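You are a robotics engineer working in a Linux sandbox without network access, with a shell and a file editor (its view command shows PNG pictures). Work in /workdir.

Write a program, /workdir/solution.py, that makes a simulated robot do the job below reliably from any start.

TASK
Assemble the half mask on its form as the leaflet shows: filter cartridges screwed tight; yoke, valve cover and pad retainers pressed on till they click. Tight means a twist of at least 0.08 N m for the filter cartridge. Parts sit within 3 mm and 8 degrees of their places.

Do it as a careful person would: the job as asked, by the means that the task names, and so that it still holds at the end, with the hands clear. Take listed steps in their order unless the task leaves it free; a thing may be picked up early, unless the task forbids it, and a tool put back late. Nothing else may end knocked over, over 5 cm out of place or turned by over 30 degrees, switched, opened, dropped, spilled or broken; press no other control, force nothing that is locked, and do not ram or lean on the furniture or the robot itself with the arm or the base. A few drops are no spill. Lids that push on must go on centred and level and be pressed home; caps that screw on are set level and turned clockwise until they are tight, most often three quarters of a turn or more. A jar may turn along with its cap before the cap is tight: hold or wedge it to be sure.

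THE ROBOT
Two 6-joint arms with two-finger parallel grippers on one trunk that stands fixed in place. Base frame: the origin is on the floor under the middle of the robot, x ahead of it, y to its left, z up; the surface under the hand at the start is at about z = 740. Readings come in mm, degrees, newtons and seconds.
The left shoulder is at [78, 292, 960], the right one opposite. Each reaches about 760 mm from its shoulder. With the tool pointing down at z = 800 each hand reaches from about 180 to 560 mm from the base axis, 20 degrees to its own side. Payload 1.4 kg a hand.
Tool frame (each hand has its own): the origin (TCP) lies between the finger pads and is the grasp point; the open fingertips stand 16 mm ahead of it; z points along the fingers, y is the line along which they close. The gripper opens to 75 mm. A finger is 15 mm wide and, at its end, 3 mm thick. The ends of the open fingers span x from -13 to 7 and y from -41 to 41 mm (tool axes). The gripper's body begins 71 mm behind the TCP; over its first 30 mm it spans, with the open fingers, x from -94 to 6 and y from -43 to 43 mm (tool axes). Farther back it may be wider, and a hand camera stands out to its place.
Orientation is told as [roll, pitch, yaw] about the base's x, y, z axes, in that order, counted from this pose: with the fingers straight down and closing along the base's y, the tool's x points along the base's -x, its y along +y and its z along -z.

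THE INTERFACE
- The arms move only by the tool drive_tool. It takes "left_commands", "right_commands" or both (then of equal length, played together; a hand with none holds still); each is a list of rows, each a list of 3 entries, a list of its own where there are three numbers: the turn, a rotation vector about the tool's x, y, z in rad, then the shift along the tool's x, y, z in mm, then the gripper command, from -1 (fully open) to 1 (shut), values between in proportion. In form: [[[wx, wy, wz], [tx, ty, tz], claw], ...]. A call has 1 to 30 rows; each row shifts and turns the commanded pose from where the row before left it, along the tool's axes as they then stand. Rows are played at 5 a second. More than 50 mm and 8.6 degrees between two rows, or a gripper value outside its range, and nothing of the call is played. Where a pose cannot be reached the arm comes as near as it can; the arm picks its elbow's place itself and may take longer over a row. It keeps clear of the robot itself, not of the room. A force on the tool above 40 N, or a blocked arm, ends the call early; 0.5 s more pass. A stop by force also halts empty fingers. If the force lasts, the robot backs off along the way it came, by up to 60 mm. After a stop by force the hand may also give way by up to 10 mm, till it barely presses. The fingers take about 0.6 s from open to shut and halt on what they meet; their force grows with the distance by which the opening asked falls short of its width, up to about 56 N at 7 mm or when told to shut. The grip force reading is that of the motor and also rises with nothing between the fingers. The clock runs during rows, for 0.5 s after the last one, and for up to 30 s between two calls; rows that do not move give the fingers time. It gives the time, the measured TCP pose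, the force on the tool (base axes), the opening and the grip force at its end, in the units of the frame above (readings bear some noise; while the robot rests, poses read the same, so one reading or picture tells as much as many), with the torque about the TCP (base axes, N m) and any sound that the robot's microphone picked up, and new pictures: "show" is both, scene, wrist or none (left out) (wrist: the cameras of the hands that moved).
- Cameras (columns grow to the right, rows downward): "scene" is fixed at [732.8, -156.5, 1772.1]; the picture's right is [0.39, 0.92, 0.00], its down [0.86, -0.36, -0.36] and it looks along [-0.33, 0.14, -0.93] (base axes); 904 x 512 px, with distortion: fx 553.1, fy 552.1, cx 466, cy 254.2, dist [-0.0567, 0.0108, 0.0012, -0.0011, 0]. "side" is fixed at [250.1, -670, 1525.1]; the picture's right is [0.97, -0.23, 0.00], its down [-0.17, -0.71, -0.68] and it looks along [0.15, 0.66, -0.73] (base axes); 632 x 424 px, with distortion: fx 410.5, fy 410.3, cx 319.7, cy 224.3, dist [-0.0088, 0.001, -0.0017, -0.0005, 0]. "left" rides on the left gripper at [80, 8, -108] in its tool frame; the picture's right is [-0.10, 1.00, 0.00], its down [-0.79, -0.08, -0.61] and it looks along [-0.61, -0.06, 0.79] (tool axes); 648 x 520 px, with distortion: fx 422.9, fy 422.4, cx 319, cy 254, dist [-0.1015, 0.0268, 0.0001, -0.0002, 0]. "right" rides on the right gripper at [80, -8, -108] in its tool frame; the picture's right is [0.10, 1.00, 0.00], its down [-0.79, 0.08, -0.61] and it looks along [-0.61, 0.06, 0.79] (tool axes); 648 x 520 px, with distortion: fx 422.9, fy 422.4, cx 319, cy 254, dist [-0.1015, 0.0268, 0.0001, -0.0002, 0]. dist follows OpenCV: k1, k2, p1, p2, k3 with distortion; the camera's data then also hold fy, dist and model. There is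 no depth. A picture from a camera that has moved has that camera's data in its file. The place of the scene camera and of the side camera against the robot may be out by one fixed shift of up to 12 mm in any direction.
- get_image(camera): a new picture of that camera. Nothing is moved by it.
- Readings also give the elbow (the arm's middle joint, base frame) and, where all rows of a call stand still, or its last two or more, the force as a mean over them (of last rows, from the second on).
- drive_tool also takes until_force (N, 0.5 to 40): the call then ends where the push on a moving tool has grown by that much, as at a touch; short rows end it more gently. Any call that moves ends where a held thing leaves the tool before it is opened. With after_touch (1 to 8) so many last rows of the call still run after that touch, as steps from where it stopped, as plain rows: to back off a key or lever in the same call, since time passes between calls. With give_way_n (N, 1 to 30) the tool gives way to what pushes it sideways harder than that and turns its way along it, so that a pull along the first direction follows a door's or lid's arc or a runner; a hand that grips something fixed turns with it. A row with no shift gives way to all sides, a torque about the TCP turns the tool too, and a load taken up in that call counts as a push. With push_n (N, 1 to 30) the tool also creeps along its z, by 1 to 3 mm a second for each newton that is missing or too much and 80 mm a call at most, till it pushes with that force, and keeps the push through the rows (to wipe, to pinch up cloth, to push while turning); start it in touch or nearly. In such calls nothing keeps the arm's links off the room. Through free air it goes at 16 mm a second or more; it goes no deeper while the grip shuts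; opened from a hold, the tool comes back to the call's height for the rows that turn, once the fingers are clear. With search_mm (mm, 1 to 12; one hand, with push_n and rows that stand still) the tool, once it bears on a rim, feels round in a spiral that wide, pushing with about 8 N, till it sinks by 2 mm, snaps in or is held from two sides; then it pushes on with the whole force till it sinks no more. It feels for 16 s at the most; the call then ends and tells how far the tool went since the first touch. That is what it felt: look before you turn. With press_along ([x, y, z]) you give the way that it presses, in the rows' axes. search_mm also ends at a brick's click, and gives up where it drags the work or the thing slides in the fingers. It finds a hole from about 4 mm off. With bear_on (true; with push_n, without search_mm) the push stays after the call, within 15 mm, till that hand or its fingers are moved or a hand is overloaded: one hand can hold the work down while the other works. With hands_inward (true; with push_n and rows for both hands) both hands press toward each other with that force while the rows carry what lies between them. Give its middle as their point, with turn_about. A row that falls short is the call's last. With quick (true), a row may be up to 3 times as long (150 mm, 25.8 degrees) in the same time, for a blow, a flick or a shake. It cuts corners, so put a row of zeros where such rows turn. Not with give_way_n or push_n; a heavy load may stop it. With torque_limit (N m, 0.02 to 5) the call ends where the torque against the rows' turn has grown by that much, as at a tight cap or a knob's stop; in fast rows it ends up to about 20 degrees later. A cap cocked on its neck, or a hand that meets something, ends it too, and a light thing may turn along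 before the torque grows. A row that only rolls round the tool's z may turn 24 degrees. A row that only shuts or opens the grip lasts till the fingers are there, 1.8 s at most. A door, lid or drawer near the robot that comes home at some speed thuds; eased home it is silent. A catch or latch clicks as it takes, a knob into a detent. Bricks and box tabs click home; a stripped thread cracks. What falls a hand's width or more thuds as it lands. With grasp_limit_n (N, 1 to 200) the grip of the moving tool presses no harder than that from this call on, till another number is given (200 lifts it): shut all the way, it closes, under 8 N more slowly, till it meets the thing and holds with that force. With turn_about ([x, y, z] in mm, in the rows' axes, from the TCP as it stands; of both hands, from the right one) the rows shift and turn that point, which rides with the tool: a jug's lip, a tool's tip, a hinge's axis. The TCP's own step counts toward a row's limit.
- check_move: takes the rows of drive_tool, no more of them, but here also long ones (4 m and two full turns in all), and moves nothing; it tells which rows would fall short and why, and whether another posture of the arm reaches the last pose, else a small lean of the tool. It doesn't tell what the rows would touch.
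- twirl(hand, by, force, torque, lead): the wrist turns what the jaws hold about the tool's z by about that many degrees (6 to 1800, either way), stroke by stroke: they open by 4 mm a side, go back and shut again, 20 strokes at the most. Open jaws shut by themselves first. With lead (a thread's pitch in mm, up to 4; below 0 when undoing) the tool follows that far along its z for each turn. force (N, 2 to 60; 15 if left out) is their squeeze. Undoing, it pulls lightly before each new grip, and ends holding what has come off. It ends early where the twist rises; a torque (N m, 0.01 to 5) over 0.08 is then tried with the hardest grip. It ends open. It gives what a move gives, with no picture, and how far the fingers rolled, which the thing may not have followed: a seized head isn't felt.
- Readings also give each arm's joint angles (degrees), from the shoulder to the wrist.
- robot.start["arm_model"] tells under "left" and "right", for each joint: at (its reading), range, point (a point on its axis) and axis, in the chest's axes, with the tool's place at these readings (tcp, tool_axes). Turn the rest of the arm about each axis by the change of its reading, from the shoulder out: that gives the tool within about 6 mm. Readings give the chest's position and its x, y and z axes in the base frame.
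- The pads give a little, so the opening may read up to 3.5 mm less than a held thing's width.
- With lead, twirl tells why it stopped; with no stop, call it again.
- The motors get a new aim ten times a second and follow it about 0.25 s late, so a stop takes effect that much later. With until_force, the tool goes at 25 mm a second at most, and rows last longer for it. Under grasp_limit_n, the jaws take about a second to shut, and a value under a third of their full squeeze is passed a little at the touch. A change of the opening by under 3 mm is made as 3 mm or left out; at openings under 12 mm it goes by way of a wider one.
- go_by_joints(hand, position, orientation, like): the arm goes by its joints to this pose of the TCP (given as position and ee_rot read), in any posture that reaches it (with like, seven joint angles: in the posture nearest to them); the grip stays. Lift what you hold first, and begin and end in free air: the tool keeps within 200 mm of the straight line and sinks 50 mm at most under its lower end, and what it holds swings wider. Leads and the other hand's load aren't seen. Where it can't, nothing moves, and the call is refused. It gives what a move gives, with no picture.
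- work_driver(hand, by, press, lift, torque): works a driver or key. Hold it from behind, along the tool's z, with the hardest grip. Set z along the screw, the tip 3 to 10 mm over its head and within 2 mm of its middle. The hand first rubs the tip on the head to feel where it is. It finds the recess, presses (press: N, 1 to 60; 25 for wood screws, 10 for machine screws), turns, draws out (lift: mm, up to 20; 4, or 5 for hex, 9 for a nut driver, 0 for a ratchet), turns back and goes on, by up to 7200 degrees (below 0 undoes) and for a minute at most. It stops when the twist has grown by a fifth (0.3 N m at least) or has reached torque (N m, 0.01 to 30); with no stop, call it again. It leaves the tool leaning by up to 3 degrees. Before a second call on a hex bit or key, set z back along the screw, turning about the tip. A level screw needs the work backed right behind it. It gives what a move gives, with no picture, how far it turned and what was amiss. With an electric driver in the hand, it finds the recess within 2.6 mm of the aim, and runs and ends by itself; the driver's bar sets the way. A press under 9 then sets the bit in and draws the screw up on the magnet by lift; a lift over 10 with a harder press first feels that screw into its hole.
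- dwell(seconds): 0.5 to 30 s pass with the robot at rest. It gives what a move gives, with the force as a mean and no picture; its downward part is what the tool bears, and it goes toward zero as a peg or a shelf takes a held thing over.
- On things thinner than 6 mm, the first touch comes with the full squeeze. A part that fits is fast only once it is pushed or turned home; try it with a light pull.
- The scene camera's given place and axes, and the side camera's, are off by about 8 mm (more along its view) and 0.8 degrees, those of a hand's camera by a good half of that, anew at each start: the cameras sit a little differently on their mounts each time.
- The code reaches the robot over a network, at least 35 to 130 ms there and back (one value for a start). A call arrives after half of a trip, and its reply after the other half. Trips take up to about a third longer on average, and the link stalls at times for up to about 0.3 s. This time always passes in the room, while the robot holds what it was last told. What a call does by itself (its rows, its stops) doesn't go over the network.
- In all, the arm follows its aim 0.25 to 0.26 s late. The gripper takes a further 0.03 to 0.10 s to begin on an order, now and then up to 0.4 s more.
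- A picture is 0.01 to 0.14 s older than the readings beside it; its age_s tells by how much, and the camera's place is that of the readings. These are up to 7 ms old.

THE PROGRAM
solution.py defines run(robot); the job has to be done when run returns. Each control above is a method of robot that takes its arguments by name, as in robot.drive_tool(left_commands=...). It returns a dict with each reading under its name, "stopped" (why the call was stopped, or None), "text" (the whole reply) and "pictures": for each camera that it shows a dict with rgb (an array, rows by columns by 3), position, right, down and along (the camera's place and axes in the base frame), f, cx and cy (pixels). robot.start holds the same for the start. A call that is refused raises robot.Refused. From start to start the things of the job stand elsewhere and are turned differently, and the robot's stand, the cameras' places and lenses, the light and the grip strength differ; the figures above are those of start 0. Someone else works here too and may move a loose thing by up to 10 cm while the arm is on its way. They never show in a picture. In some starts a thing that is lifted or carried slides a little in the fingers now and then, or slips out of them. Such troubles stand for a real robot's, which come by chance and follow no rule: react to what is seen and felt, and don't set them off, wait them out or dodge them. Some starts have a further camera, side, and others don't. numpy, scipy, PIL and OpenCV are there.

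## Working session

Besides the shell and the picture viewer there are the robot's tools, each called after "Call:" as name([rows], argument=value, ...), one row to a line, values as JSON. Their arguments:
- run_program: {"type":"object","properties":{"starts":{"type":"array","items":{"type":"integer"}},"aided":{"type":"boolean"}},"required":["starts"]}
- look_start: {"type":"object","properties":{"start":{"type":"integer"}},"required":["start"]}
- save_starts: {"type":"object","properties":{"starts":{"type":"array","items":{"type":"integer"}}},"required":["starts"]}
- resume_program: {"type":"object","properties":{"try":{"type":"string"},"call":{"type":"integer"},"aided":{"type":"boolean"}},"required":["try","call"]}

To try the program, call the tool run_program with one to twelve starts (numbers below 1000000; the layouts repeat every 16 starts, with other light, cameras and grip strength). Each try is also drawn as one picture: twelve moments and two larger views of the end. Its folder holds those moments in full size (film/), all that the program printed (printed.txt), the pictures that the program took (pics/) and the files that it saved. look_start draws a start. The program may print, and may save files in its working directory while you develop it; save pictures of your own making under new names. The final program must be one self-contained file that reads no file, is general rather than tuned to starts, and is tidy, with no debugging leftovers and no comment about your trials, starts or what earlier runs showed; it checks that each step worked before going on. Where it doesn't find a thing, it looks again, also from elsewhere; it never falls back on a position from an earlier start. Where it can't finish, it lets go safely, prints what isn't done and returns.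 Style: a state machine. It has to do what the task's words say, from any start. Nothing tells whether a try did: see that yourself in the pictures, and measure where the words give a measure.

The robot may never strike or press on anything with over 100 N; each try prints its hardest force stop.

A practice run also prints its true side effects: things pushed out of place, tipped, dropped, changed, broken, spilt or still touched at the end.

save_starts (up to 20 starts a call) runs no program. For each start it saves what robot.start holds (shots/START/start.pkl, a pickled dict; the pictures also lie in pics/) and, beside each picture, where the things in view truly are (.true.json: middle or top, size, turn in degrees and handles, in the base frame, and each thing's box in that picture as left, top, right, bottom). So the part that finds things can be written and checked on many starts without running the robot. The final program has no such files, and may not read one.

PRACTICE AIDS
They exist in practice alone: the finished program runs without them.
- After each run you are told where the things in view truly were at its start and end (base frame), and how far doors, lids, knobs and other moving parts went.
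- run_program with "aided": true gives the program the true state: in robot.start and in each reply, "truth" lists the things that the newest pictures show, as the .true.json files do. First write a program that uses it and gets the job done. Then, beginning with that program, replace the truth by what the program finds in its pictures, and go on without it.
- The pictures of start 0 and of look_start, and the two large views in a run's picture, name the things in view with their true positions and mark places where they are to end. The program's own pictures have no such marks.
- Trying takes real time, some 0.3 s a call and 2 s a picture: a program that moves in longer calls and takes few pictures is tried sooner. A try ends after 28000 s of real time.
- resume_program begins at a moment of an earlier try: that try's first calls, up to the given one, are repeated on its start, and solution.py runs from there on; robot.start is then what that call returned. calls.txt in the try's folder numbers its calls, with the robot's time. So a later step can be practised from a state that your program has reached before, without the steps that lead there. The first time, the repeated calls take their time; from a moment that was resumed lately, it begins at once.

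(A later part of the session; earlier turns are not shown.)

```bash
cd /workdir/dev; cat src/s60_arm.py src/s65_search.py
```

```text
# ---------------------------------------------------------------- moving an arm

class Trouble(Exception):
    """A step did not work out."""


def eased(n):
    """n shares from just above 0 up to 1, slow at both ends."""
    t = np.arange(1, n + 1) / n
    return t - 0.6 * np.sin(2 * np.pi * t) / (2 * np.pi)


def between(A, B, share):
    return pose(A[:3, 3] + share * (B[:3, 3] - A[:3, 3]), A[:3, :3] @ rot(share * rotvec(A[:3, :3].T @ B[:3, :3])))


def apart(A, B):
    """Distance (mm) and angle (degrees) between two poses."""
    return np.linalg.norm(A[:3, 3] - B[:3, 3]), np.linalg.norm(rotvec(A[:3, :3].T @ B[:3, :3])) / DEG


def angles_of(T):
    """A tool's roll, pitch and yaw, as the robot tells them."""
    return Rotation.from_matrix(T[:3, :3] @ DOWN.T).as_euler("xyz", degrees=True).tolist()


class Arm:
    """One arm, moved in true poses: joint offsets and friction are made up for here."""

    FRICTION = np.array([0.17, 0.33, 0.17, 0.2, 0.2, 0.2])
    MOST_BIAS = np.array([0.6 * DEG] * 3 + [3, 3, 5])

    def __init__(self, robot, readings, room, hand):
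        self.robot, self.readings, self.room, self.hand = robot, readings, room, hand
        self.aim, self.aim_doubt, self.claw = self.read, self.doubt(2.0, 0.3), -1.0
        self.mount, self.views = inv(self.read) @ Picture(robot.start["pictures"][hand]).pose, 1
        self.eye, self.eye_doubt = self.mount, spread(inv(self.mount), 0, 0, (3.5, 3.5, 7.5), 0.3)
        self.heard, self.drift, self.bias, self.settled = "", np.eye(4), np.zeros(6), 0
        self.load, self.held_width, self.shapes, self.in_hand, self.gripped = None, 0.0, [], np.eye(4), np.eye(4)

    def reading(self, name):
        return self.readings[f"{self.hand}_{name}"]

    @property
    def read(self):
        turn = Rotation.from_euler("xyz", self.reading("ee_rot"), degrees=True).as_matrix()
        return pose(self.reading("position"), turn @ DOWN)

    @property
    def q(self):
        """The true joint angles."""
        q = joints_for(self.hand, self.read)
        return q + self.room.joint_error(self.hand, q)

    @property
    def tool(self):
        return chain(self.hand, self.q)[0]

    @property
    def width(self):
        return self.reading("grip_width")

    def slack(self, poses):
        """Degrees from the nearest joint limit at each true pose."""
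        return slack(joints_for(self.hand, poses) - self.room.state[Map.OFFSETS[self.hand]])

    def call(self, control, **arguments):
        reply = getattr(self.robot, control)(**arguments)
        self.readings.update(reply)
        self.heard += reply.get("heard") or ""
        if self.load and (self.width < 0.6 * self.held_width or "left the tool" in (reply.get("stopped") or "")):
            thing, self.load, self.aim, self.aim_doubt = self.load, None, self.read, self.doubt(10.0, 2.0)
            thing.stands(self.tool @ self.in_hand, 50, state="missing")
            raise Trouble(f"the {thing.kind.name} slipped out of the fingers")
        return reply

    def play(self, aims, **options):
        """Send aims (in the motors' own terms) as rows; gives the reason of an early stop, if any."""
        rows = []
        for aim in aims:
            distance, angle = apart(self.aim, aim)
            self.aim_doubt = self.aim_doubt + self.doubt(0.1 * np.sqrt(distance), 0.008 * np.sqrt(distance))
            count = int(max(distance / 48, angle / 8.3)) + 1
            for T in [between(self.aim, aim, (k + 1) / count) for k in range(count)]:
                step, self.aim = inv(self.aim) @ T, T
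                rows.append([rotvec(step).tolist(), step[:3, 3].tolist(), float(self.claw)])
        for first in range(0, len(rows), 30):
            reply = self.call("drive_tool", **{self.hand + "_commands": rows[first:first + 30]}, **options)
            stop = reply["stopped"] or next((key for key in reply if "out of reach" in key), None)
            if stop:
                self.aim, self.aim_doubt = self.read, self.doubt(10.0, 2.0)
                return stop
        return None

    @staticmethod
    def doubt(shift, turn):
        return np.diag(np.repeat((turn * DEG, shift), 3) ** 2)

    def trim(self, q):
        """The motors' aim wanders off the sum of the rows: correct it by where the arm came to rest in free air."""
        T, axes, points = chain(self.hand, q)
        play = np.c_[axes, np.cross(axes, T[:3, 3] - points)].T * DEG * (0.1, 0.13, 0.15, 0.15, 0.15, 0.2)
        weight = np.linalg.inv(self.aim_doubt + play @ play.T + self.doubt(0.45, 0.04))
        miss = difference(self.read, T)
        miss *= min(1.0, 6 / np.sqrt(miss @ weight @ miss + 1e-9))
        self.aim = stepped(self.aim, self.aim_doubt @ weight @ miss)
        self.aim_doubt = self.aim_doubt - self.aim_doubt @ weight @ self.aim_doubt

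    def leads(self, q, force, point):
        """How far (degrees) the soft joints must be led for `point` (tool frame) to push with a force."""
        T, axes, points = chain(self.hand, q)
        return np.cross(axes, apply(T, point) - points) @ force / 1000 / STIFFNESS / DEG

    def bearing(self, q):
        """The joints' lead that bears the held thing's weight."""
        return self.leads(q, Z * self.load.kind.weight, self.in_hand[:3, 3]) if self.load else 0

    def motor_angles(self, q):
        return q - self.room.joint_error(self.hand, q - self.room.joint_error(self.hand, q))

    def motor_pose(self, angles):
        return chain(self.hand, np.clip(angles, LIMITS[:, 0] + 0.3, LIMITS[:, 1] - 0.3))[0]

    def follow(self, path, pushes=None, free=True, **options):
        """Follow true joint angles. Each joint is led by its friction while it turns, by the load, and by `pushes`.
        In free air a last rocking of the aim, within the friction, brings each joint to its place from either side."""
        now, lead, aims = joints_for(self.hand, self.read), np.zeros(6), []
        for q, push in zip(path, np.zeros_like(path) if pushes is None else pushes):
            step = self.motor_angles(q) - now
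            step[np.abs(step) < 0.02] = 0
            lead, now = np.where(step == 0, lead, np.sign(step) * self.FRICTION), now + step
            aims.append(now + lead + self.bearing(q) + push)
        aims += [now + self.bearing(q) + self.FRICTION * k for k in (1, 1, -1, -1, 0)] if free else [aims[-1]] * 2
        stop = self.play([self.motor_pose(aim) for aim in aims], **options)
        if free and stop:
            raise Trouble(f"the arm was stopped: {stop}")
        if free and slack(now) > 1:
            self.trim(now)
        return stop

    def go(self, way):
        """Follow a long way, after which the last picture's correction no longer holds."""
        self.drift, self.settled = np.eye(4), 0
        self.follow(way)

    def work(self, steps, point, **options):
        """Go through (pose, force) steps, one a row, with `point` (tool frame) pushing by that force."""
        path = joints_for(self.hand, inv(self.drift) @ np.array([T for T, _ in steps]))
        if np.isnan(path).any():
            raise Trouble("a pose is out of reach")
        pushes = [self.leads(q, force, point) for q, (_, force) in zip(path, steps)]
        return self.follow(path, pushes, free=False, **options)

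    def seen_tool(self):
        """The tool's pose as corrected by the latest picture."""
        return self.drift @ self.tool

    def load_points(self):
        """Spheres round the held thing, in the tool frame."""
        if not self.load:
            return np.zeros((0, 4))
        x, y, length, breadth, radius, top = self.load.kind.lumps[0]
        rings = [(x + (length + radius) * np.cos(a), y + (breadth + radius) * np.sin(a), z)
                 for a in np.arange(12) * np.pi / 6 for z in (0, top)]
        return np.c_[apply(self.in_hand, rings), np.zeros(24)]

    def line(self, start, end, speed):
        """Joint angles along the straight way between two poses, about `speed` mm a row apart."""
        distance, angle = apart(start, end)
        shares = eased(int(max(distance, 6 * angle) / speed * 1.3) + 1)
        return joints_for(self.hand, np.array([between(start, end, share) for share in shares]))

    def move(self, T, speed=15.0, **options):
        path = self.line(self.tool, inv(self.drift) @ T, speed)
        if np.isnan(path).any():
            raise Trouble("a pose is out of reach")
        return self.follow(path, **options)

    def jump(self, T):
        """A short move in free air, given to the joints as an absolute aim, so that no errors of rows add up."""
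        q = joints_for(self.hand, inv(self.drift) @ T)
        if np.isnan(q).any():
            raise Trouble("a pose is out of reach")
        wanted = self.motor_angles(q)
        lead = np.tanh((wanted - joints_for(self.hand, self.read)) / 0.3) * self.FRICTION
        aim = self.motor_pose(wanted + lead + self.bearing(q))
        sent = stepped(aim, self.bias)
        try:
            reply = self.call("go_by_joints", hand=self.hand, position=sent[:3, 3].tolist(),
                              orientation=angles_of(sent), like=self.reading("joint angles"))
        except self.robot.Refused:
            return self.move(T, speed=4)
        if reply["stopped"] or apart(self.seen_tool(), T)[0] > 11:
            self.aim, self.aim_doubt, self.bias = self.read, self.doubt(10.0, 2.0), np.zeros(6)
            raise Trouble("something is in the hand's way")
        self.aim, self.aim_doubt = aim, self.doubt(0.6, 0.1)

    def settle(self, T, point=TIP, within=0.6, level=1.5, tries=8):
        """Come to rest at a pose from a little above, and again, till `point` (tool frame) is near its place."""
        miss = self.seen_tool()[:3, 3] - T[:3, 3]
        if miss[2] > 10 and np.hypot(*miss[:2]) > 2.5:
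            self.move(raised(T, miss[2]), speed=3)
        if miss[2] > 18:
            self.move(raised(T, 9), speed=7)
        for _ in range(tries):
            self.jump(raised(T, 5))
            self.jump(T)
            self.settled += 1
            bias = self.bias - difference(self.seen_tool(), T) / min(self.settled + 0.3, 4)
            self.bias = np.clip(bias, -self.MOST_BIAS, self.MOST_BIAS)
            miss = apply(self.seen_tool(), point) - apply(T, point)
            if np.hypot(*miss[:2]) < within and abs(miss[2]) < level or miss[2] < -7:
                return

    def grip(self, width, **options):
        """Set the opening (mm) without moving the arm."""
        self.claw = float(np.clip(1 - 2 * width / 75.5, -1, 1))
        for _ in range(3):
            if not self.play([self.aim] * 3, **options):
                break

    def relax(self):
        """Set the aim right where the arm is, so that it neither presses nor creeps."""
        now = joints_for(self.hand, self.read)
        self.play([self.motor_pose(now + self.bearing(now))])

    def feel_for_seat(self):
        """Let the held part, which bears on a rim, feel round for its way down."""
        self.play([self.aim] * 3, push_n=6, search_mm=3, press_along=(-Z @ self.seen_tool()[:3, :3]).tolist())
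        self.aim, self.aim_doubt = self.read, self.doubt(10.0, 2.0)
        self.jump(self.seen_tool())

    def take(self, thing, grip, width):
        """Shut the fingers on a thing that stands between them."""
        kind, in_hand = thing.kind, inv(self.seen_tool()) @ thing.place
        self.relax()
        self.grip(0, grasp_limit_n=kind.squeeze)
        widest = 2.3 * kind.radius if thing.state == "stray" else width
        if not max((1 - kind.softness) * width - 7.5, 2) < self.width < widest + 4:
            raise Trouble(f"the fingers met the {kind.name} badly, at {self.width:.0f} mm")
        in_hand[1, 3] = inv(grip)[1, 3]
        self.load, self.held_width, thing.state = thing, self.width, "held"
        self.in_hand = self.gripped = in_hand
        shares = np.arange(1, 0.999 - kind.softness, -0.025)
        self.shapes = [kind.shape.squashed(in_hand[1, :3], share) for share in shares]

    def let_go(self, play):
        """Open by `play` mm more than the held thing's own width; fingers that jam inside a rim rise out of it."""
        width, self.load = min(self.width / (1 - self.load.kind.softness) + play, 75), None
        for _ in range(3):
            self.grip(width)
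            if self.width > width - 4:
                return
            self.grip(self.width - 3.5)
            self.move(raised(self.seen_tool(), 2.5), speed=1.5, free=False)

    def view(self):
        """A new picture from this hand. Its camera's place is steadier than the pose reading, and replaces it."""
        picture = Picture(self.call("get_image", camera=self.hand)["pictures"][self.hand])
        self.views += 1
        self.mount = stepped(self.mount, difference(inv(self.read) @ picture.pose, self.mount) / self.views)
        read = picture.pose @ inv(self.mount)
        self.readings.update({self.hand + "_position": read[:3, 3], self.hand + "_ee_rot": angles_of(read)})
        picture.hand, picture.q = self.hand, joints_for(self.hand, read)
        if self.width > 60 and np.trace(self.eye_doubt[3:, 3:]) > 0.02:
            self.find_eye(picture)
        picture.mask_hand(self.eye, self.width)
        return picture

    @property
    def eye_found(self):
        return np.trace(self.eye_doubt[3:, 3:]) < 9

    def find_eye(self, picture):
        """Place the camera on the hand by the open fingers' outline. At first it may be far out along its view."""
        shape, T = fingers_shape(self.hand, self.width), inv(self.eye)
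        search, reaches, depths = (0, (4, 3), [0]) if self.eye_found else (56, (20, 12, 7, 4, 3), [0, -9, 9, -17, 17])
        fit = best_fit(Fit(picture, shape, T, self.eye_doubt, search, (), raised(T, far), reaches) for far in depths)
        if fit.score > 0.7:
            self.eye, self.eye_doubt = inv(fit.T), fit.covariance


# ---------------------------------------------------------------- finding things by their colours

# Lack of green, warmth and brightness (logarithms, against the table beside it): means, then spreads.
PAINTS = {
    "table": ((0, 0, -0.1), (0.04, 0.12, 0.45)),
    "white": ((0.095, 0.025, 0.38), (0.045, 0.07, 0.2)),
    "paper": ((0.095, 0.02, 0.15), (0.045, 0.08, 0.45)),
    "pale": ((0.085, 0.035, 0.13), (0.045, 0.07, 0.25)),
    "grey": ((0.115, -0.015, -0.08), (0.045, 0.06, 0.25)),
    "slate": ((0.11, -0.01, -0.55), (0.05, 0.07, 0.28)),
    "black": ((0.1, 0, -0.93), (0.06, 0.08, 0.52)),
    "yellow": ((-0.35, 0.6, -0.27), (0.17, 0.24, 0.4)),
    "orange": ((0.04, 0.62, -0.4), (0.13, 0.24, 0.4)),
    "blue": ((0.11, -0.27, -0.52), (0.07, 0.16, 0.35)),
    "magenta": ((0.75, 0.18, -0.65), (0.18, 0.08, 0.45)),
    "wood": ((0.04, 0.36, -0.05), (0.08, 0.13, 0.35)),
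}


def likeness(tones, usual, spreads):
    return np.exp(-0.5 * (((tones - usual) / spreads) ** 2).sum(-1))


def circle(radius, z, count=16, at=(0, 0)):
    angle = np.arange(count) * 2 * np.pi / count
    return np.c_[at[0] + radius * np.cos(angle), at[1] + radius * np.sin(angle), np.full(count, z)]


def frame(length, width, z):
    corners = np.array([(length, width, z), (-length, width, z), (-length, -width, z), (length, -width, z)], float)
    return np.vstack([np.linspace(a, b, 7, endpoint=False) for a, b in zip(corners, np.roll(corners, -1, 0))])


def strips(rises, offsets):
    return np.array([UPSLOPE * max(s, 0) + X * min(s, 0) + Y * y for s in rises for y in offsets])


def oval(length, width, z):
    return np.c_[egg(length, width)[::4], np.full(24, z)]


# For each kind: patches of points with their paint. The first marks its middle, the last lies round it.
PATCHES = {
    FORM: [("wood", np.vstack([circle(20, 40), oval(52, 42, 20)])),
           ("slate", np.vstack([frame(88, 78, 10), oval(78, 68, 10)])),
           ("table", frame(104, 94, 0))],
    LEAFLET: [("paper", strips((8, 30, 60, 90), np.linspace(-200, 200, 9))),
              ("table", np.vstack([strips((-8, -20, -32), np.linspace(-200, 200, 7)),
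                                   strips((0, 12), (-245, -222, 222, 245))]))],
    FACEPIECE: [("grey", np.vstack([circle(8, 55), oval(30, 24, 54), oval(52, 44, 47)])),
                ("slate", np.vstack([circle(5.5, 63, 8, at) for at in PORTS.values()])), ("table", oval(76, 66, 0))],
    YOKE: [("black", np.linspace((-44, 0, 9), (44, 0, 9), 16)), ("table", frame(54, 16, 3))],
    OUTLET: [("orange", np.vstack([circle(2, 6, 4), circle(6, 2, 8)])), ("table", circle(17, 0))],
    INLET: [("yellow", np.vstack([circle(2, 6, 4), circle(6, 2, 8)])), ("table", circle(17, 0))],
    COVER: [("black", np.vstack([circle(6, 24, 6), circle(15, 22)])), ("table", circle(26, 0))],
    CARTRIDGE: [("slate", np.vstack([circle(6, 32, 6), circle(15, 32)])), ("pale", circle(25.5, 33)),
                ("table", circle(36, 12))],
    PAD: [("white", np.vstack([circle(7, 10, 6), circle(18, 10)])), ("table", circle(29, 0))],
    RETAINER: [("blue", np.vstack([circle(8, 13, 8), circle(25, 12)])), ("table", circle(37, 0))],
}


class Survey:
    """A picture of the table, with its colours told against the table's own."""

    STEP = 3.0
    GRID = np.stack(np.meshgrid(np.arange(180, 880, STEP), np.arange(-760, 660, STEP), indexing="ij"), -1)

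    def __init__(self, picture, table):
        self.picture, self.table, self.back = picture, table, inv(picture.pose)
        red, green, blue = np.moveaxis(np.log(picture.rgb + 4), -1, 0)
        tone = np.dstack([(red + blue) / 2 - green, (red - blue) / 2, (red + green + blue) / 3])
        samples, shown = self.level(tone, 0)
        samples = samples[shown]
        usual = np.percentile(samples, (30, 50, 50), 0).diagonal() if len(samples) else np.zeros(3)
        for width in (0.05, 0.03, 0.02):
            weights = likeness(samples, usual, (width, 2 * width, 20 * width))
            usual = (weights @ samples + usual) / (weights.sum() + 1)
        size, local = int(55 * picture.focal[0] / (picture.pose[2, 3] - table)), usual
        for width in (0.035, 0.025):
            bare = likeness(tone, local, (width, 2 * width, 16 * width)) * (picture.blocked == 0)
            sums = cv2.blur(cv2.blur(np.dstack([bare[..., None] * tone, bare]), (2 * size + 1,) * 2), (size + 1,) * 2)
            local = (sums[..., :3] + 0.02 * usual) / (sums[..., 3:] + 0.02)
        self.paints = {name: likeness(tone - local, *paint).astype(np.float32) for name, paint in PAINTS.items()}
        self.paints["other"] = np.exp(-8 * self.paints["table"])

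    def level(self, image, height):
        """An image laid on the grid at a height over the table, and which of its cells show."""
        seen = apply(self.back, np.dstack([self.GRID, np.full(self.GRID.shape[:2], self.table + height)]))
        return self.picture.sample(self.picture.project(seen), image), self.picture.shows(seen)

    def seeds(self, kind, paint=None, count=10):
        """Places where there is a patch of a paint (else of a kind's main one), of about the kind's size."""
        main, points = PATCHES[kind][0]
        image, shown = self.level(self.paints[paint or main], points[:, 2].mean())
        size = np.sqrt(points[:, :2].var(0).prod() ** 0.5 + 30) / self.STEP
        inner, outer = (cv2.GaussianBlur(image * shown, (0, 0), k * size) for k in (1, 2.2))
        response = inner - outer
        peaks = (response == ndimage.maximum_filter(response, 7)) & (response > 0.04)
        strongest = np.argsort(-response[peaks])[:count]
        return [np.r_[at, self.table + points[:, 2].mean()] for at in self.GRID[peaks][strongest]]

    def scores(self, kind, places, yaw):
        """How well a kind, turned by a yaw, matches at each of the places: from 0 to 1."""
        R, patches, score = rot(Z * yaw * DEG), PATCHES[kind], 1.0
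        for paint, points in patches:
            if paint == "table":
                eye = (self.picture.pose[:3, 3] - places.mean(0)) @ R
                points = points[~kind.shape.hides(points + (0, 0, 0.5), eye)]
            seen = apply(self.back, places[:, None] + points @ R.T)
            shown, pixels = self.picture.shows(seen), self.picture.project(seen)
            shares = shown / np.maximum(shown.sum(1, keepdims=True), 0.85 * len(points))
            score = score * (self.picture.sample(pixels, self.paints[paint]) * shares).sum(1)
        spill = (self.picture.sample(pixels, self.paints[patches[0][0]]) * shares).sum(1)
        return score ** (2 / len(patches)) * (1 - spill) ** 3

    def match(self, kind, at):
        """The best score of a kind near a place, and its pose. The leaflet faces the robot."""
        grid = np.stack(np.meshgrid(*[np.linspace(-1, 1, 9)] * 2), -1).reshape(-1, 2)
        reach = {LEAFLET: 170, YOKE: 30}.get(kind, 0.25 * kind.radius + 3)
        yaws = np.arange(-24, 25, 12) if kind is LEAFLET else np.arange(0, max(kind.period, 1), 12)
        for narrowing in (1, 3, 9):
            places = np.c_[at + grid * reach / narrowing, np.full(len(grid), self.table)]
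            scores = np.array([self.scores(kind, places, yaw) for yaw in yaws])
            turn, place = np.unravel_index(scores.argmax(), scores.shape)
            at, yaw = places[place, :2], yaws[turn]
            yaws = yaw + np.unique(np.arange(-2, 3) * 4 / narrowing * bool(kind.period))
            if scores.max() < 0.05:
                break
        return scores.max(), upright((*at, self.table), yaw)

    def find(self, kinds):
        matches = [Sighting(*self.match(kind, at[:2]), kind, self.picture) for kind in kinds for at in self.seeds(kind)]
        return [sighting for sighting in matches if sighting.score > 0.2]

    def extent(self):
        """How far the bare table is seen to go to each side."""
        bare, shown = self.level(self.paints["table"], 0)
        y = self.GRID[0, ndimage.binary_opening((bare > 0.8) & shown, np.ones((20, 4))).any(0), 1]
        return {hand: (side * y).max(initial=0) for hand, side in SIDE.items()}

    def openness(self):
        """How far (mm) the table is seen to be bare round each cell of the grid."""
        bare, shown = self.level(self.paints["table"], 0)
        return (ndimage.distance_transform_edt((cv2.blur(bare, (3, 3)) > 0.15) & shown) * self.STEP).astype(np.float32)

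    def clutter(self, things):
        """Lumps for whatever else lies on the table near these things."""
        bare, shown = self.level(self.paints["table"], 0)
        taken = cv2.blur(((bare < 0.05) & shown).astype(np.float32), (5, 5))[::5, ::5] > 0.6
        cells = self.GRID[::5, ::5][taken]
        gaps = [(level_gaps(cells, t.kind.lumps_at(t.place)), 15 + 0.7 * t.kind.height) for t in things]
        keep = np.all([gap > own for gap, own in gaps], 0) & np.any([gap < 170 for gap, _ in gaps], 0)
        return [(x, y, 0, 0, 0, 12, self.table + 28) for x, y in cells[keep]]


Sighting = collections.namedtuple("Sighting", "score place kind picture")


def covers(kind, T, point):
    """Whether a point lies within the footprint of a thing at T, or right beside that of a small one."""
    return level_gaps(point, kind.lumps_at(T)) < max(10 - 0.1 * kind.radius, 1)


def distinct(sightings):
    """The sightings that no surer one contradicts, the surest first."""
    kept = []
    for new in sorted(sightings, key=lambda sighting: -sighting.score):
        if not any(covers(a.kind, a.place, b.place[:3, 3]) for old in kept for a, b in ((old, new), (new, old))):
            kept.append(new)
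    return kept
```

```bash
cd /workdir/dev; cat src/s70_bench.py
```

```text
# ---------------------------------------------------------------- looking, reaching and carrying

class Bench:
    """The two arms at the table, with everything that is known to stand on it."""

    STAND = [(0, 0, 0, 168, 435, 12, 872), (60, 300, 0, 0, 0, 50, 1010), (60, -300, 0, 0, 0, 50, 1010)]
    CRUISE = 82.0

    def __init__(self, robot, kinds):
        self.robot, self.room = robot, Map()
        readings = dict(robot.start)
        self.arms = {hand: Arm(robot, readings, self.room, hand) for hand in SIDE}
        self.things, self.clutter, self.mirages = [Thing(kind, self.room) for kind in kinds], None, []
        self.extent = {hand: 420.0 for hand in SIDE}
        self.openness = self.read_table(self.scene(robot.start)).openness()

    def all(self, kind, *states):
        return [thing for thing in self.things if thing.kind is kind and (thing.state in states or not states)]

    # ---- free space

    def lumps(self, without=()):
        """All obstacles. There may be a wall wherever the table is not known to go on."""
        walls = [(500, side * (self.extent[hand] + 175), 0, 900, 200, 0, 3000) for hand, side in SIDE.items()]
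        things = [t.kind.lumps_at(t.place) for t in self.things if t.standing and t not in without]
        return np.vstack(self.STAND + walls + (self.clutter or []) + things)

    def room_for(self, arm, poses, width, without=(), load=None):
        """Clearance (mm) of the hand, and of what it holds, at each pose. The fingertips may come down to the table."""
        points = hand_points(arm.hand, width)
        spheres = carried(poses, points if load is None else np.vstack([points, load]))
        lumps = self.lumps(without)
        middle, size = poses[:, :2, 3].mean(0), np.ptp(poses[:, :2, 3], axis=0).max() + 260
        near = np.hypot(*(lumps[:, :2] - middle).T) < size + np.hypot(*lumps[:, 3:5].T) + lumps[:, 5]
        lumps = np.vstack([self.STAND, lumps[near]])
        batches = np.array_split(spheres, len(poses) // 60 + 1)
        gaps = np.concatenate([clearances(batch, lumps).min(-1) for batch in batches])
        upper = points[:, 2] < -30
        return np.minimum(gaps, (spheres[:, :len(points)][:, upper, 2] - points[upper, 3]).min(-1) - self.room.table)

    def comfort(self, arm, poses, width, without=(), rise=30.0):
        """How well an arm takes each pose and comes down to it; below zero where it cannot."""
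        above = poses.copy()
        above[:, 2, 3] += rise
        free = np.minimum(arm.slack(poses), arm.slack(above) + 1.5) - 2
        score, fit = np.full(len(poses), -99.0), free > 0
        if fit.any():
            gap = np.minimum(*[self.room_for(arm, some[fit], width, without) for some in (poses, above)]) - 3
            least, roll = np.minimum(free[fit], gap * 1.5), joints_for(arm.hand, poses[fit])[:, 5]
            score[fit] = np.where(least > 0, 1 + 14 * np.tanh(least / 14) + 4 * np.exp(-(roll / 60) ** 2), -99)
        return score

    def way(self, arm, T, without=(), speed=40.0):
        """Joint angles that lead to a pose: up, over at a safe height, and down. None if there is no free way."""
        start, load = arm.tool, arm.load_points()
        points = np.vstack([hand_points(arm.hand, arm.width), load])

        def via(end, height, inward):
            spheres = carried(end, points)
            lift = Z * max(0.0, self.room.table + height - (spheres[:, 2] - spheres[:, 3]).min())
            out = unit((end[:3, 3] - waist(arm.hand)) * (1, 1, 0))
            options = [turned(moved(end, lift - out * inward), np.cross(out, Z) * lean * DEG, end[:3, 3] + lift)
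                       for lean in (0, 15, 30)]
            options += [moved(end, lift - out * back) for back in (15, 30, 60, 100)]
            return next((V for V in options if arm.slack(V) > 0.5), None)

        best = (-np.inf, None)
        for height, inward in itertools.product((self.CRUISE, 125, 160, 200), (0, -40, 50)):
            first, last = via(start, height, inward), via(T, height, inward)
            if first is None or last is None:
                continue
            qa, qb = joints_for(arm.hand, first), joints_for(arm.hand, last)
            length = max(apart(first, last)[0], 5 * np.abs(qb - qa).max())
            over = qa + (qb - qa) * eased(int(length / speed * 1.3) + 1)[:, None]
            up = arm.line(start, first, 25)
            path = np.vstack([up, over, arm.line(last, T, 25)])
            if np.isnan(path).any():
                continue
            poses = np.array([chain(arm.hand, q)[0] for q in path])
            if arm.slack(poses).min() < min(0, arm.slack(start) - 1, arm.slack(T) - 1):
                continue
            ends = self.room_for(arm, np.array([start, T]), arm.width, without, load)
            wanted = np.min([gap - 2 + 0.15 * np.linalg.norm(poses[:, :3, 3] - end[:3, 3], axis=1)
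                             for gap, end in zip(ends, (start, T))], 0)
            spheres = carried(poses[len(up):][:len(over)], points)
            margin = min((self.room_for(arm, poses, arm.width, without, load) - np.minimum(wanted, 22)).min(),
                         (spheres[..., 2] - spheres[..., 3]).min() - self.room.table - self.CRUISE + 10)
            best = better(best, (margin, path))
            if margin >= 0:
                break
        return best[1] if best[0] > -8 else None

    def travel(self, arm, T):
        way = self.way(arm, T)
        if way is None:
            raise Trouble("there is no free way")
        arm.go(way)

    def approach(self, arm, T, height):
        """Travel to a height over a pose, or as near to that height as the arm reaches."""
        heights = [h for h in np.linspace(height, min(height, 20), 8) if arm.slack(raised(T, h)) > 0.5]
        if not heights:
            raise Trouble("a pose is out of reach")
        self.travel(arm, raised(T, heights[0]))

    def back_off(self, arm):
        """Rise from whatever the hand may touch."""
        arm.drift = np.eye(4)
        heights = [h for h in (30, 20, 10) if arm.slack(raised(arm.tool, h)) > 0]
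        if heights and arm.tool[2, 3] < self.room.table + 150:
            arm.move(raised(arm.tool, heights[0]), speed=6)

    def park(self, arm, aside=390):
        T = pose((225, min(aside, self.extent[arm.hand] - 125) * SIDE[arm.hand], 960), leaning(0, 5))
        if apart(arm.tool, T)[0] > 25:
            self.travel(arm, T)

    def use(self, arm):
        """An arm, with the other one out of its way."""
        self.park(next(other for other in self.arms.values() if other is not arm))
        return arm

    def nearest_arm(self, point):
        return self.arms["left" if point[1] > 0 else "right"]

    def look_at(self, arm, point, turn=0.0, distance=300.0):
        """Bring a hand's camera to face a point from about that far, and take a picture; None if it cannot."""
        bearing = bearing_of(point - waist(arm.hand))
        options = [(leaning(bearing + turn * k, tilt), distance * far)
                   for far in (1, 1.2, 1.5) for k in (1, 0.5, 0) for tilt in (5, 15, 25, -10, -25)]
        sightline = np.array([-0.45, 0, 0.89])
        poses = np.array([pose(point - R @ (arm.eye[:3, 3] + far * sightline), R) for R, far in options])
        usable = (arm.slack(poses) > 6) & (self.room_for(arm, poses, 75) > 25) & (poses[:, 2, 3] > self.room.table + 95)
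        self.use(arm).grip(75)
        way = next((way for way in (self.way(arm, T) for T in poses[usable][:4]) if way is not None), None)
        if way is None:
            return None
        arm.go(way)
        return arm.view()

    # ---- sight

    def hiders(self, view, arm, thing, T):
        """Other things that may stand between the camera and a thing at T (camera frame)."""
        back = inv(arm.seen_tool() @ view.tool)
        others = [(t.kind, back @ t.place) for t in self.things
                  if t is not thing and t.standing and t.kind.shape.solids]
        if arm.load and arm.load is not thing:
            others.append((arm.load.kind, inv(view.tool) @ arm.in_hand))

        def in_the_way(kind, place):
            (a, ra), (b, rb) = [(apply(P, k.middle), np.hypot(k.radius, k.height / 2))
                                for k, P in ((kind, place), (thing.kind, T))]
            da, db = np.linalg.norm(a), np.linalg.norm(b)
            return da - ra < db + rb and np.arccos(np.clip(a @ b / da / db, -1, 1)) < ra / da + rb / db

        return [(kind.shape, place) for kind, place in others if in_the_way(kind, place)]

    def fit(self, arm, view, thing, turn=0.0):
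        """Fit a thing in a hand's picture, near where the map has it."""
        T, S, _ = self.room.predict(view, thing.slot)
        if thing.state == "stray":
            T, S = T @ thing.lean, S + spread(T @ thing.lean, 0, (5, 5, 0))
        search = int(np.clip(3 * np.sqrt(S[3, 3] + S[4, 4]) * view.focal[0] / max(T[2, 3], 60), 6, 70))
        hiders, guess, attempts = self.hiders(view, arm, thing, T), T @ upright((0, 0, 0), turn), [(0, (7, 4, 3))]
        if search > 25:
            attempts += [(far, (22, 16, 11, 7, 4, 3)) for far in ((0, -0.1, 0.1) if thing.kind is FORM else (0,))]
        return best_fit(Fit(view, thing.kind.shape, guess, S, search, hiders, moved(guess, far * T[:3, 3]), reaches)
                        for far, reaches in attempts)

    def see(self, arm, view, thing):
        """A good fit of a thing, which is also taken in; else None."""
        fit = self.fit(arm, view, thing)
        partly_covered = thing.state == "fixed" and thing.kind.radius > 25
        if fit.score < (0.42 if partly_covered else 0.55) or fit.count < 20 or fit.surprise > 6:
            return None
        self.take_in(arm, view, thing, fit)
        return fit

    def take_in(self, arm, view, thing, fit):
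        """Correct the map and the arm's drift by a fit."""
        if thing.state == "stray":
            thing.stands(self.room.camera(view) @ fit.T, 3, 3, "stray")
        else:
            self.room.learn(view, thing.slot, fit)
        arm.drift = thing.place @ inv(fit.T) @ inv(self.room.camera(view))

    def see_anew(self, arm, view, thing):
        """See a loose thing that may have been shifted a little, or whose turn may have been misjudged."""
        thing.loosen(4)
        if thing.kind.period and thing.standing and self.fit(arm, view, thing).score < 0.62:
            place = thing.place
            thing.stands(place, 10)
            scores = {}
            turns = np.arange(-thing.kind.period / 2, thing.kind.period / 2, 15)
            for turn in sorted(turns, key=lambda turn: (abs(wrap(turn, 90)) > 20, abs(turn))):
                scores[turn] = self.fit(arm, view, thing, turn).score
                if scores[turn] > 0.68:
                    break
            thing.stands(place @ upright((0, 0, 0), max(scores, key=scores.get)), 10)
        return self.see(arm, view, thing)

    def see_loose(self, arm, view):
        """See the loose things that stand well inside a picture, the largest first."""
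        for thing in sorted((t for t in self.things if t.state == "loose"), key=lambda t: -t.kind.radius):
            seen = apply(inv(self.room.camera(view)) @ thing.place, circle(0.7 * thing.kind.radius, 0))
            if view.shows(seen).mean() > 0.7 and seen[:, 2].mean() < 450:
                self.see(arm, view, thing)

    def see_load(self, arm, view):
        """Fit the held thing, which tells how it lies in the hand. If it fits poorly it may have slid;
        a slide along the line of sight, which a picture tells least well, has to fit much better."""
        kind, back, found = arm.load.kind, inv(view.tool), []
        before = back @ arm.in_hand
        hiders = self.hiders(view, arm, arm.load, before)
        for wide, (T, shift, turn) in enumerate(((back @ arm.gripped, 0.7, 2), (before, 2, 5), (before, 5, 10))):
            S = spread(T, shift, np.multiply((1, 1, bool(kind.period)), turn))
            reaches = (12, 8, 5, 3) if wide else (7, 4, 3)
            fits = [Fit(view, shape, T, S, int(7 * shift), hiders, before, reaches) for shape in arm.shapes]
            fit, shape = max(zip(fits, arm.shapes), key=lambda pair: pair[0].score)
            if fit.count >= 15 and fit.score > 0.5:
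                deeper = abs(np.linalg.norm(fit.T[:3, 3]) - np.linalg.norm(before[:3, 3]))
                found.append((fit.score - 0.06 * wide - 0.025 * deeper, wide, fit, shape))
                if not wide and fit.score > 0.62 and fit.surprise < 3:
                    break
        if not found:
            return None
        _, wide, fit, shape = better(*found)
        arm.in_hand, arm.shapes = view.tool @ fit.T, [shape]
        if wide:
            arm.gripped = arm.in_hand
        return fit

    # ---- finding

    def scene(self, reply):
        """The scene camera's picture in a reply, with the arms marked."""
        picture = Picture(reply["pictures"]["scene"])
        picture.pose = stepped(picture.pose, self.room.state[Map.SCENE])
        for arm in self.arms.values():
            picture.mask_balls(arm_balls(arm.hand, arm.q, arm.width))
        return picture

    def read_table(self, picture):
        survey = Survey(picture, self.room.table)
        self.extent = {hand: max(far, self.extent[hand]) for hand, far in survey.extent().items()}
        return survey

    def pictures(self):
        """Ever more pictures of the table: the scene camera's with the arms here and there, then the hands'."""
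        for aside in (390, 170):
            for arm in self.arms.values():
                self.park(arm, aside)
            yield self.scene(self.robot.get_image(camera="scene"))
        yield from self.hand_views()

    def hand_views(self, first=()):
        """The hands' pictures of the `first` (point, turn, distance), then of the whole table."""
        table = [(np.array([x, y, self.room.table]), 0, 380) for y in (420, 140, -140, -420) for x in (360, 620)]
        for point, turn, distance in [*first, *table]:
            view = self.look_at(self.nearest_arm(point), point, turn, distance)
            if view:
                view.pose = self.room.camera(view)
                yield view

    def survey(self, needed, wary=None):
        """Find the things that are not fixed yet; look on from elsewhere while one of the `needed` kinds is short.
        A part of the kind `wary` may have overturned, so only plain sightings count for it."""
        sought, sightings, first = [t for t in self.things if t.state in ("missing", "loose", "stray")], [], None
        kinds = list(dict.fromkeys(t.kind for t in sought))
        for count, picture in enumerate(self.pictures()):
            survey = self.read_table(picture)
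            sightings = distinct(sightings + [s for s in survey.find(kinds) if self.believable(s, s.kind is wary)])
            first = first or survey
            sure = [s.kind for s in sightings if s.score > (0.45, 0.3, 0.25)[min(count, 2)]]
            if all(sure.count(k) >= sum(t.kind is k for t in sought) for k in (needed if count else kinds)):
                break
        for kind in kinds:
            things = [t for t in sought if t.kind is kind]
            self.assign(things, [s for s in sightings if s.kind is kind][:len(things)])
        self.openness = first.openness()
        if self.clutter is None:
            standing = [t for t in self.things if t.standing]
            self.clutter = first.clutter(standing)
            for hand, side in SIDE.items():
                self.extent[hand] = max([self.extent[hand]] + [side * t.place[1, 3] + 130 for t in standing])

    def disbelieve(self, thing):
        """Give up a thing's place: what was sighted there may be something else."""
        self.mirages.append((thing.kind, thing.place[:3, 3]))
        thing.state = "missing"

    def believable(self, sighting, wary):
        at = sighting.place[:3, 3]
        fixtures = [t for t in self.things if t.state == "fixed" and t.kind in (FORM, LEAFLET)]
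        known = any(apart(t.place, sighting.place)[0] < 12 for t in self.all(sighting.kind, "loose"))
        mirages = sum(kind is sighting.kind and np.linalg.norm(spot - at) < 25 for kind, spot in self.mirages)
        doubtful = wary and not known and (sighting.score < 0.4 or mirages)
        return mirages < 2 and not doubtful and not any(covers(t.kind, t.place, at) for t in fixtures)

    def assign(self, things, sightings):
        """Things that are sighted where the map has them stay; the others take the remaining sightings."""
        for thing in list(things):
            same = [s for s in sightings if thing.standing and apart(s.place, thing.place)[0] < 12]
            if same:
                things.remove(thing)
                sightings.remove(same[0])
        for thing, sighting in itertools.zip_longest(things, sightings):
            if sighting is None:
                thing.state = "missing"
            else:
                by_hand = sighting.picture.tool is not None
                state = "fixed" if thing.kind in (FORM, LEAFLET) else "loose"
                thing.stands(sighting.place, 12 if by_hand else 4, state=state)
                if not by_hand:
                    self.room.tie_to_scene(thing.slot, sighting.picture.pose)

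    # ---- finding a part that has fallen

    def hunt(self, thing):
        """Look for a part in any pose, first where it was last known.
        One that is seen from two sides is stray, or loose again."""
        kind, last = thing.kind, np.minimum(thing.place[:3, 3], (np.inf, np.inf, self.room.table + 50))
        clues = self.clues(kind, self.scene(self.robot.get_image(camera="scene")), last)
        likely = [(point, turn, 250) for turn in (0, 40) for point in [*clues[:1], last, *clues[1:3]]]
        for view in self.hand_views(likely):
            arm = self.arms[view.hand]
            for clue in self.clues(kind, view, last):
                score, place = self.fit_anyhow(arm, view, thing, clue)
                middle = apply(place, kind.middle)
                if score < 0.55 or not self.possible(kind, middle, middle):
                    continue
                thing.stands(place, 10, 8, "stray")
                second = self.look_at(arm, middle, -30, 200)
                if second and self.see(arm, second, thing):
                    if lean_of(thing.place) < 6 and thing.place[2, 3] < self.room.table + 5:
                        thing.stands(upright((*thing.place[:2, 3], self.room.table), yaw_of(thing.place)), 4)
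                    return True
                break
        thing.stands(pose(last), 50, state="missing")
        return False

    def clues(self, kind, picture, last):
        """Where a part's middle may be: on a patch of table that is no longer bare, or under a patch of its colour."""
        survey, eye, found = Survey(picture, self.room.table), picture.pose[:3, 3], []
        patches = sorted(survey.seeds(kind, "other", 40), key=lambda seed: np.linalg.norm(seed - last))
        coloured = (survey.seeds(kind, "magenta") if kind is CARTRIDGE else []) + survey.seeds(kind)
        for seeds, most in ((patches, 2), (coloured, 4)):
            for seed in seeds:
                line = seed + np.arange(160, -50, -2)[:, None] * (eye - seed) / (eye - seed)[2]
                gaps, heights = clearances(np.c_[line, np.zeros(len(line))], self.lumps()), line[:, 2] - self.room.table
                middle = line[np.argmax(np.minimum(gaps, heights) < 0.45 * kind.height)]
                alone = gaps[heights > 0].min() > 0.5 * kind.radius and np.linalg.norm(seed - last) < 400
                new = len(found) < most and all(np.linalg.norm(middle - other) > kind.radius for other in found)
                if new and (alone or seeds is coloured) and self.possible(kind, middle, line):
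                    found.append(middle)
        return found

    def possible(self, kind, middle, line):
        """Whether a part's middle can be there: not in another thing or on the leaflet, nor in line with a twin."""
        off_leaflet = all(level_gaps(middle, LEAFLET.lumps_at(t.place)) > 3 for t in self.all(LEAFLET, "fixed"))
        twins = [apply(t.place, kind.middle) for t in self.all(kind, "loose", "fixed")]
        alone = all(np.linalg.norm(line - twin, axis=-1).min() > kind.radius for twin in twins)
        room = min(clearances(np.r_[middle, 0], self.lumps()), middle[2] - kind.middle[2] - self.room.table)
        return off_leaflet and alone and room > -8

    def fit_anyhow(self, arm, view, thing, middle):
        """The best score and pose of a part that lies in any way near a point; in doubt it is right side up."""
        kind, back, found = thing.kind, inv(view.pose), []
        for place in kind.tumbles(middle):
            T = back @ place
            S = spread(T, 12, (12, 12, 12 * bool(kind.period)))
            fit = Fit(view, kind.shape, T, S, 40, self.hiders(view, arm, thing, T), reaches=(16, 10, 6, 4, 3))
            found.append(((fit.score - 0.0004 * lean_of(view.pose @ fit.T)) * (fit.count > 30), view.pose @ fit.T))
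        return better(*found)
```

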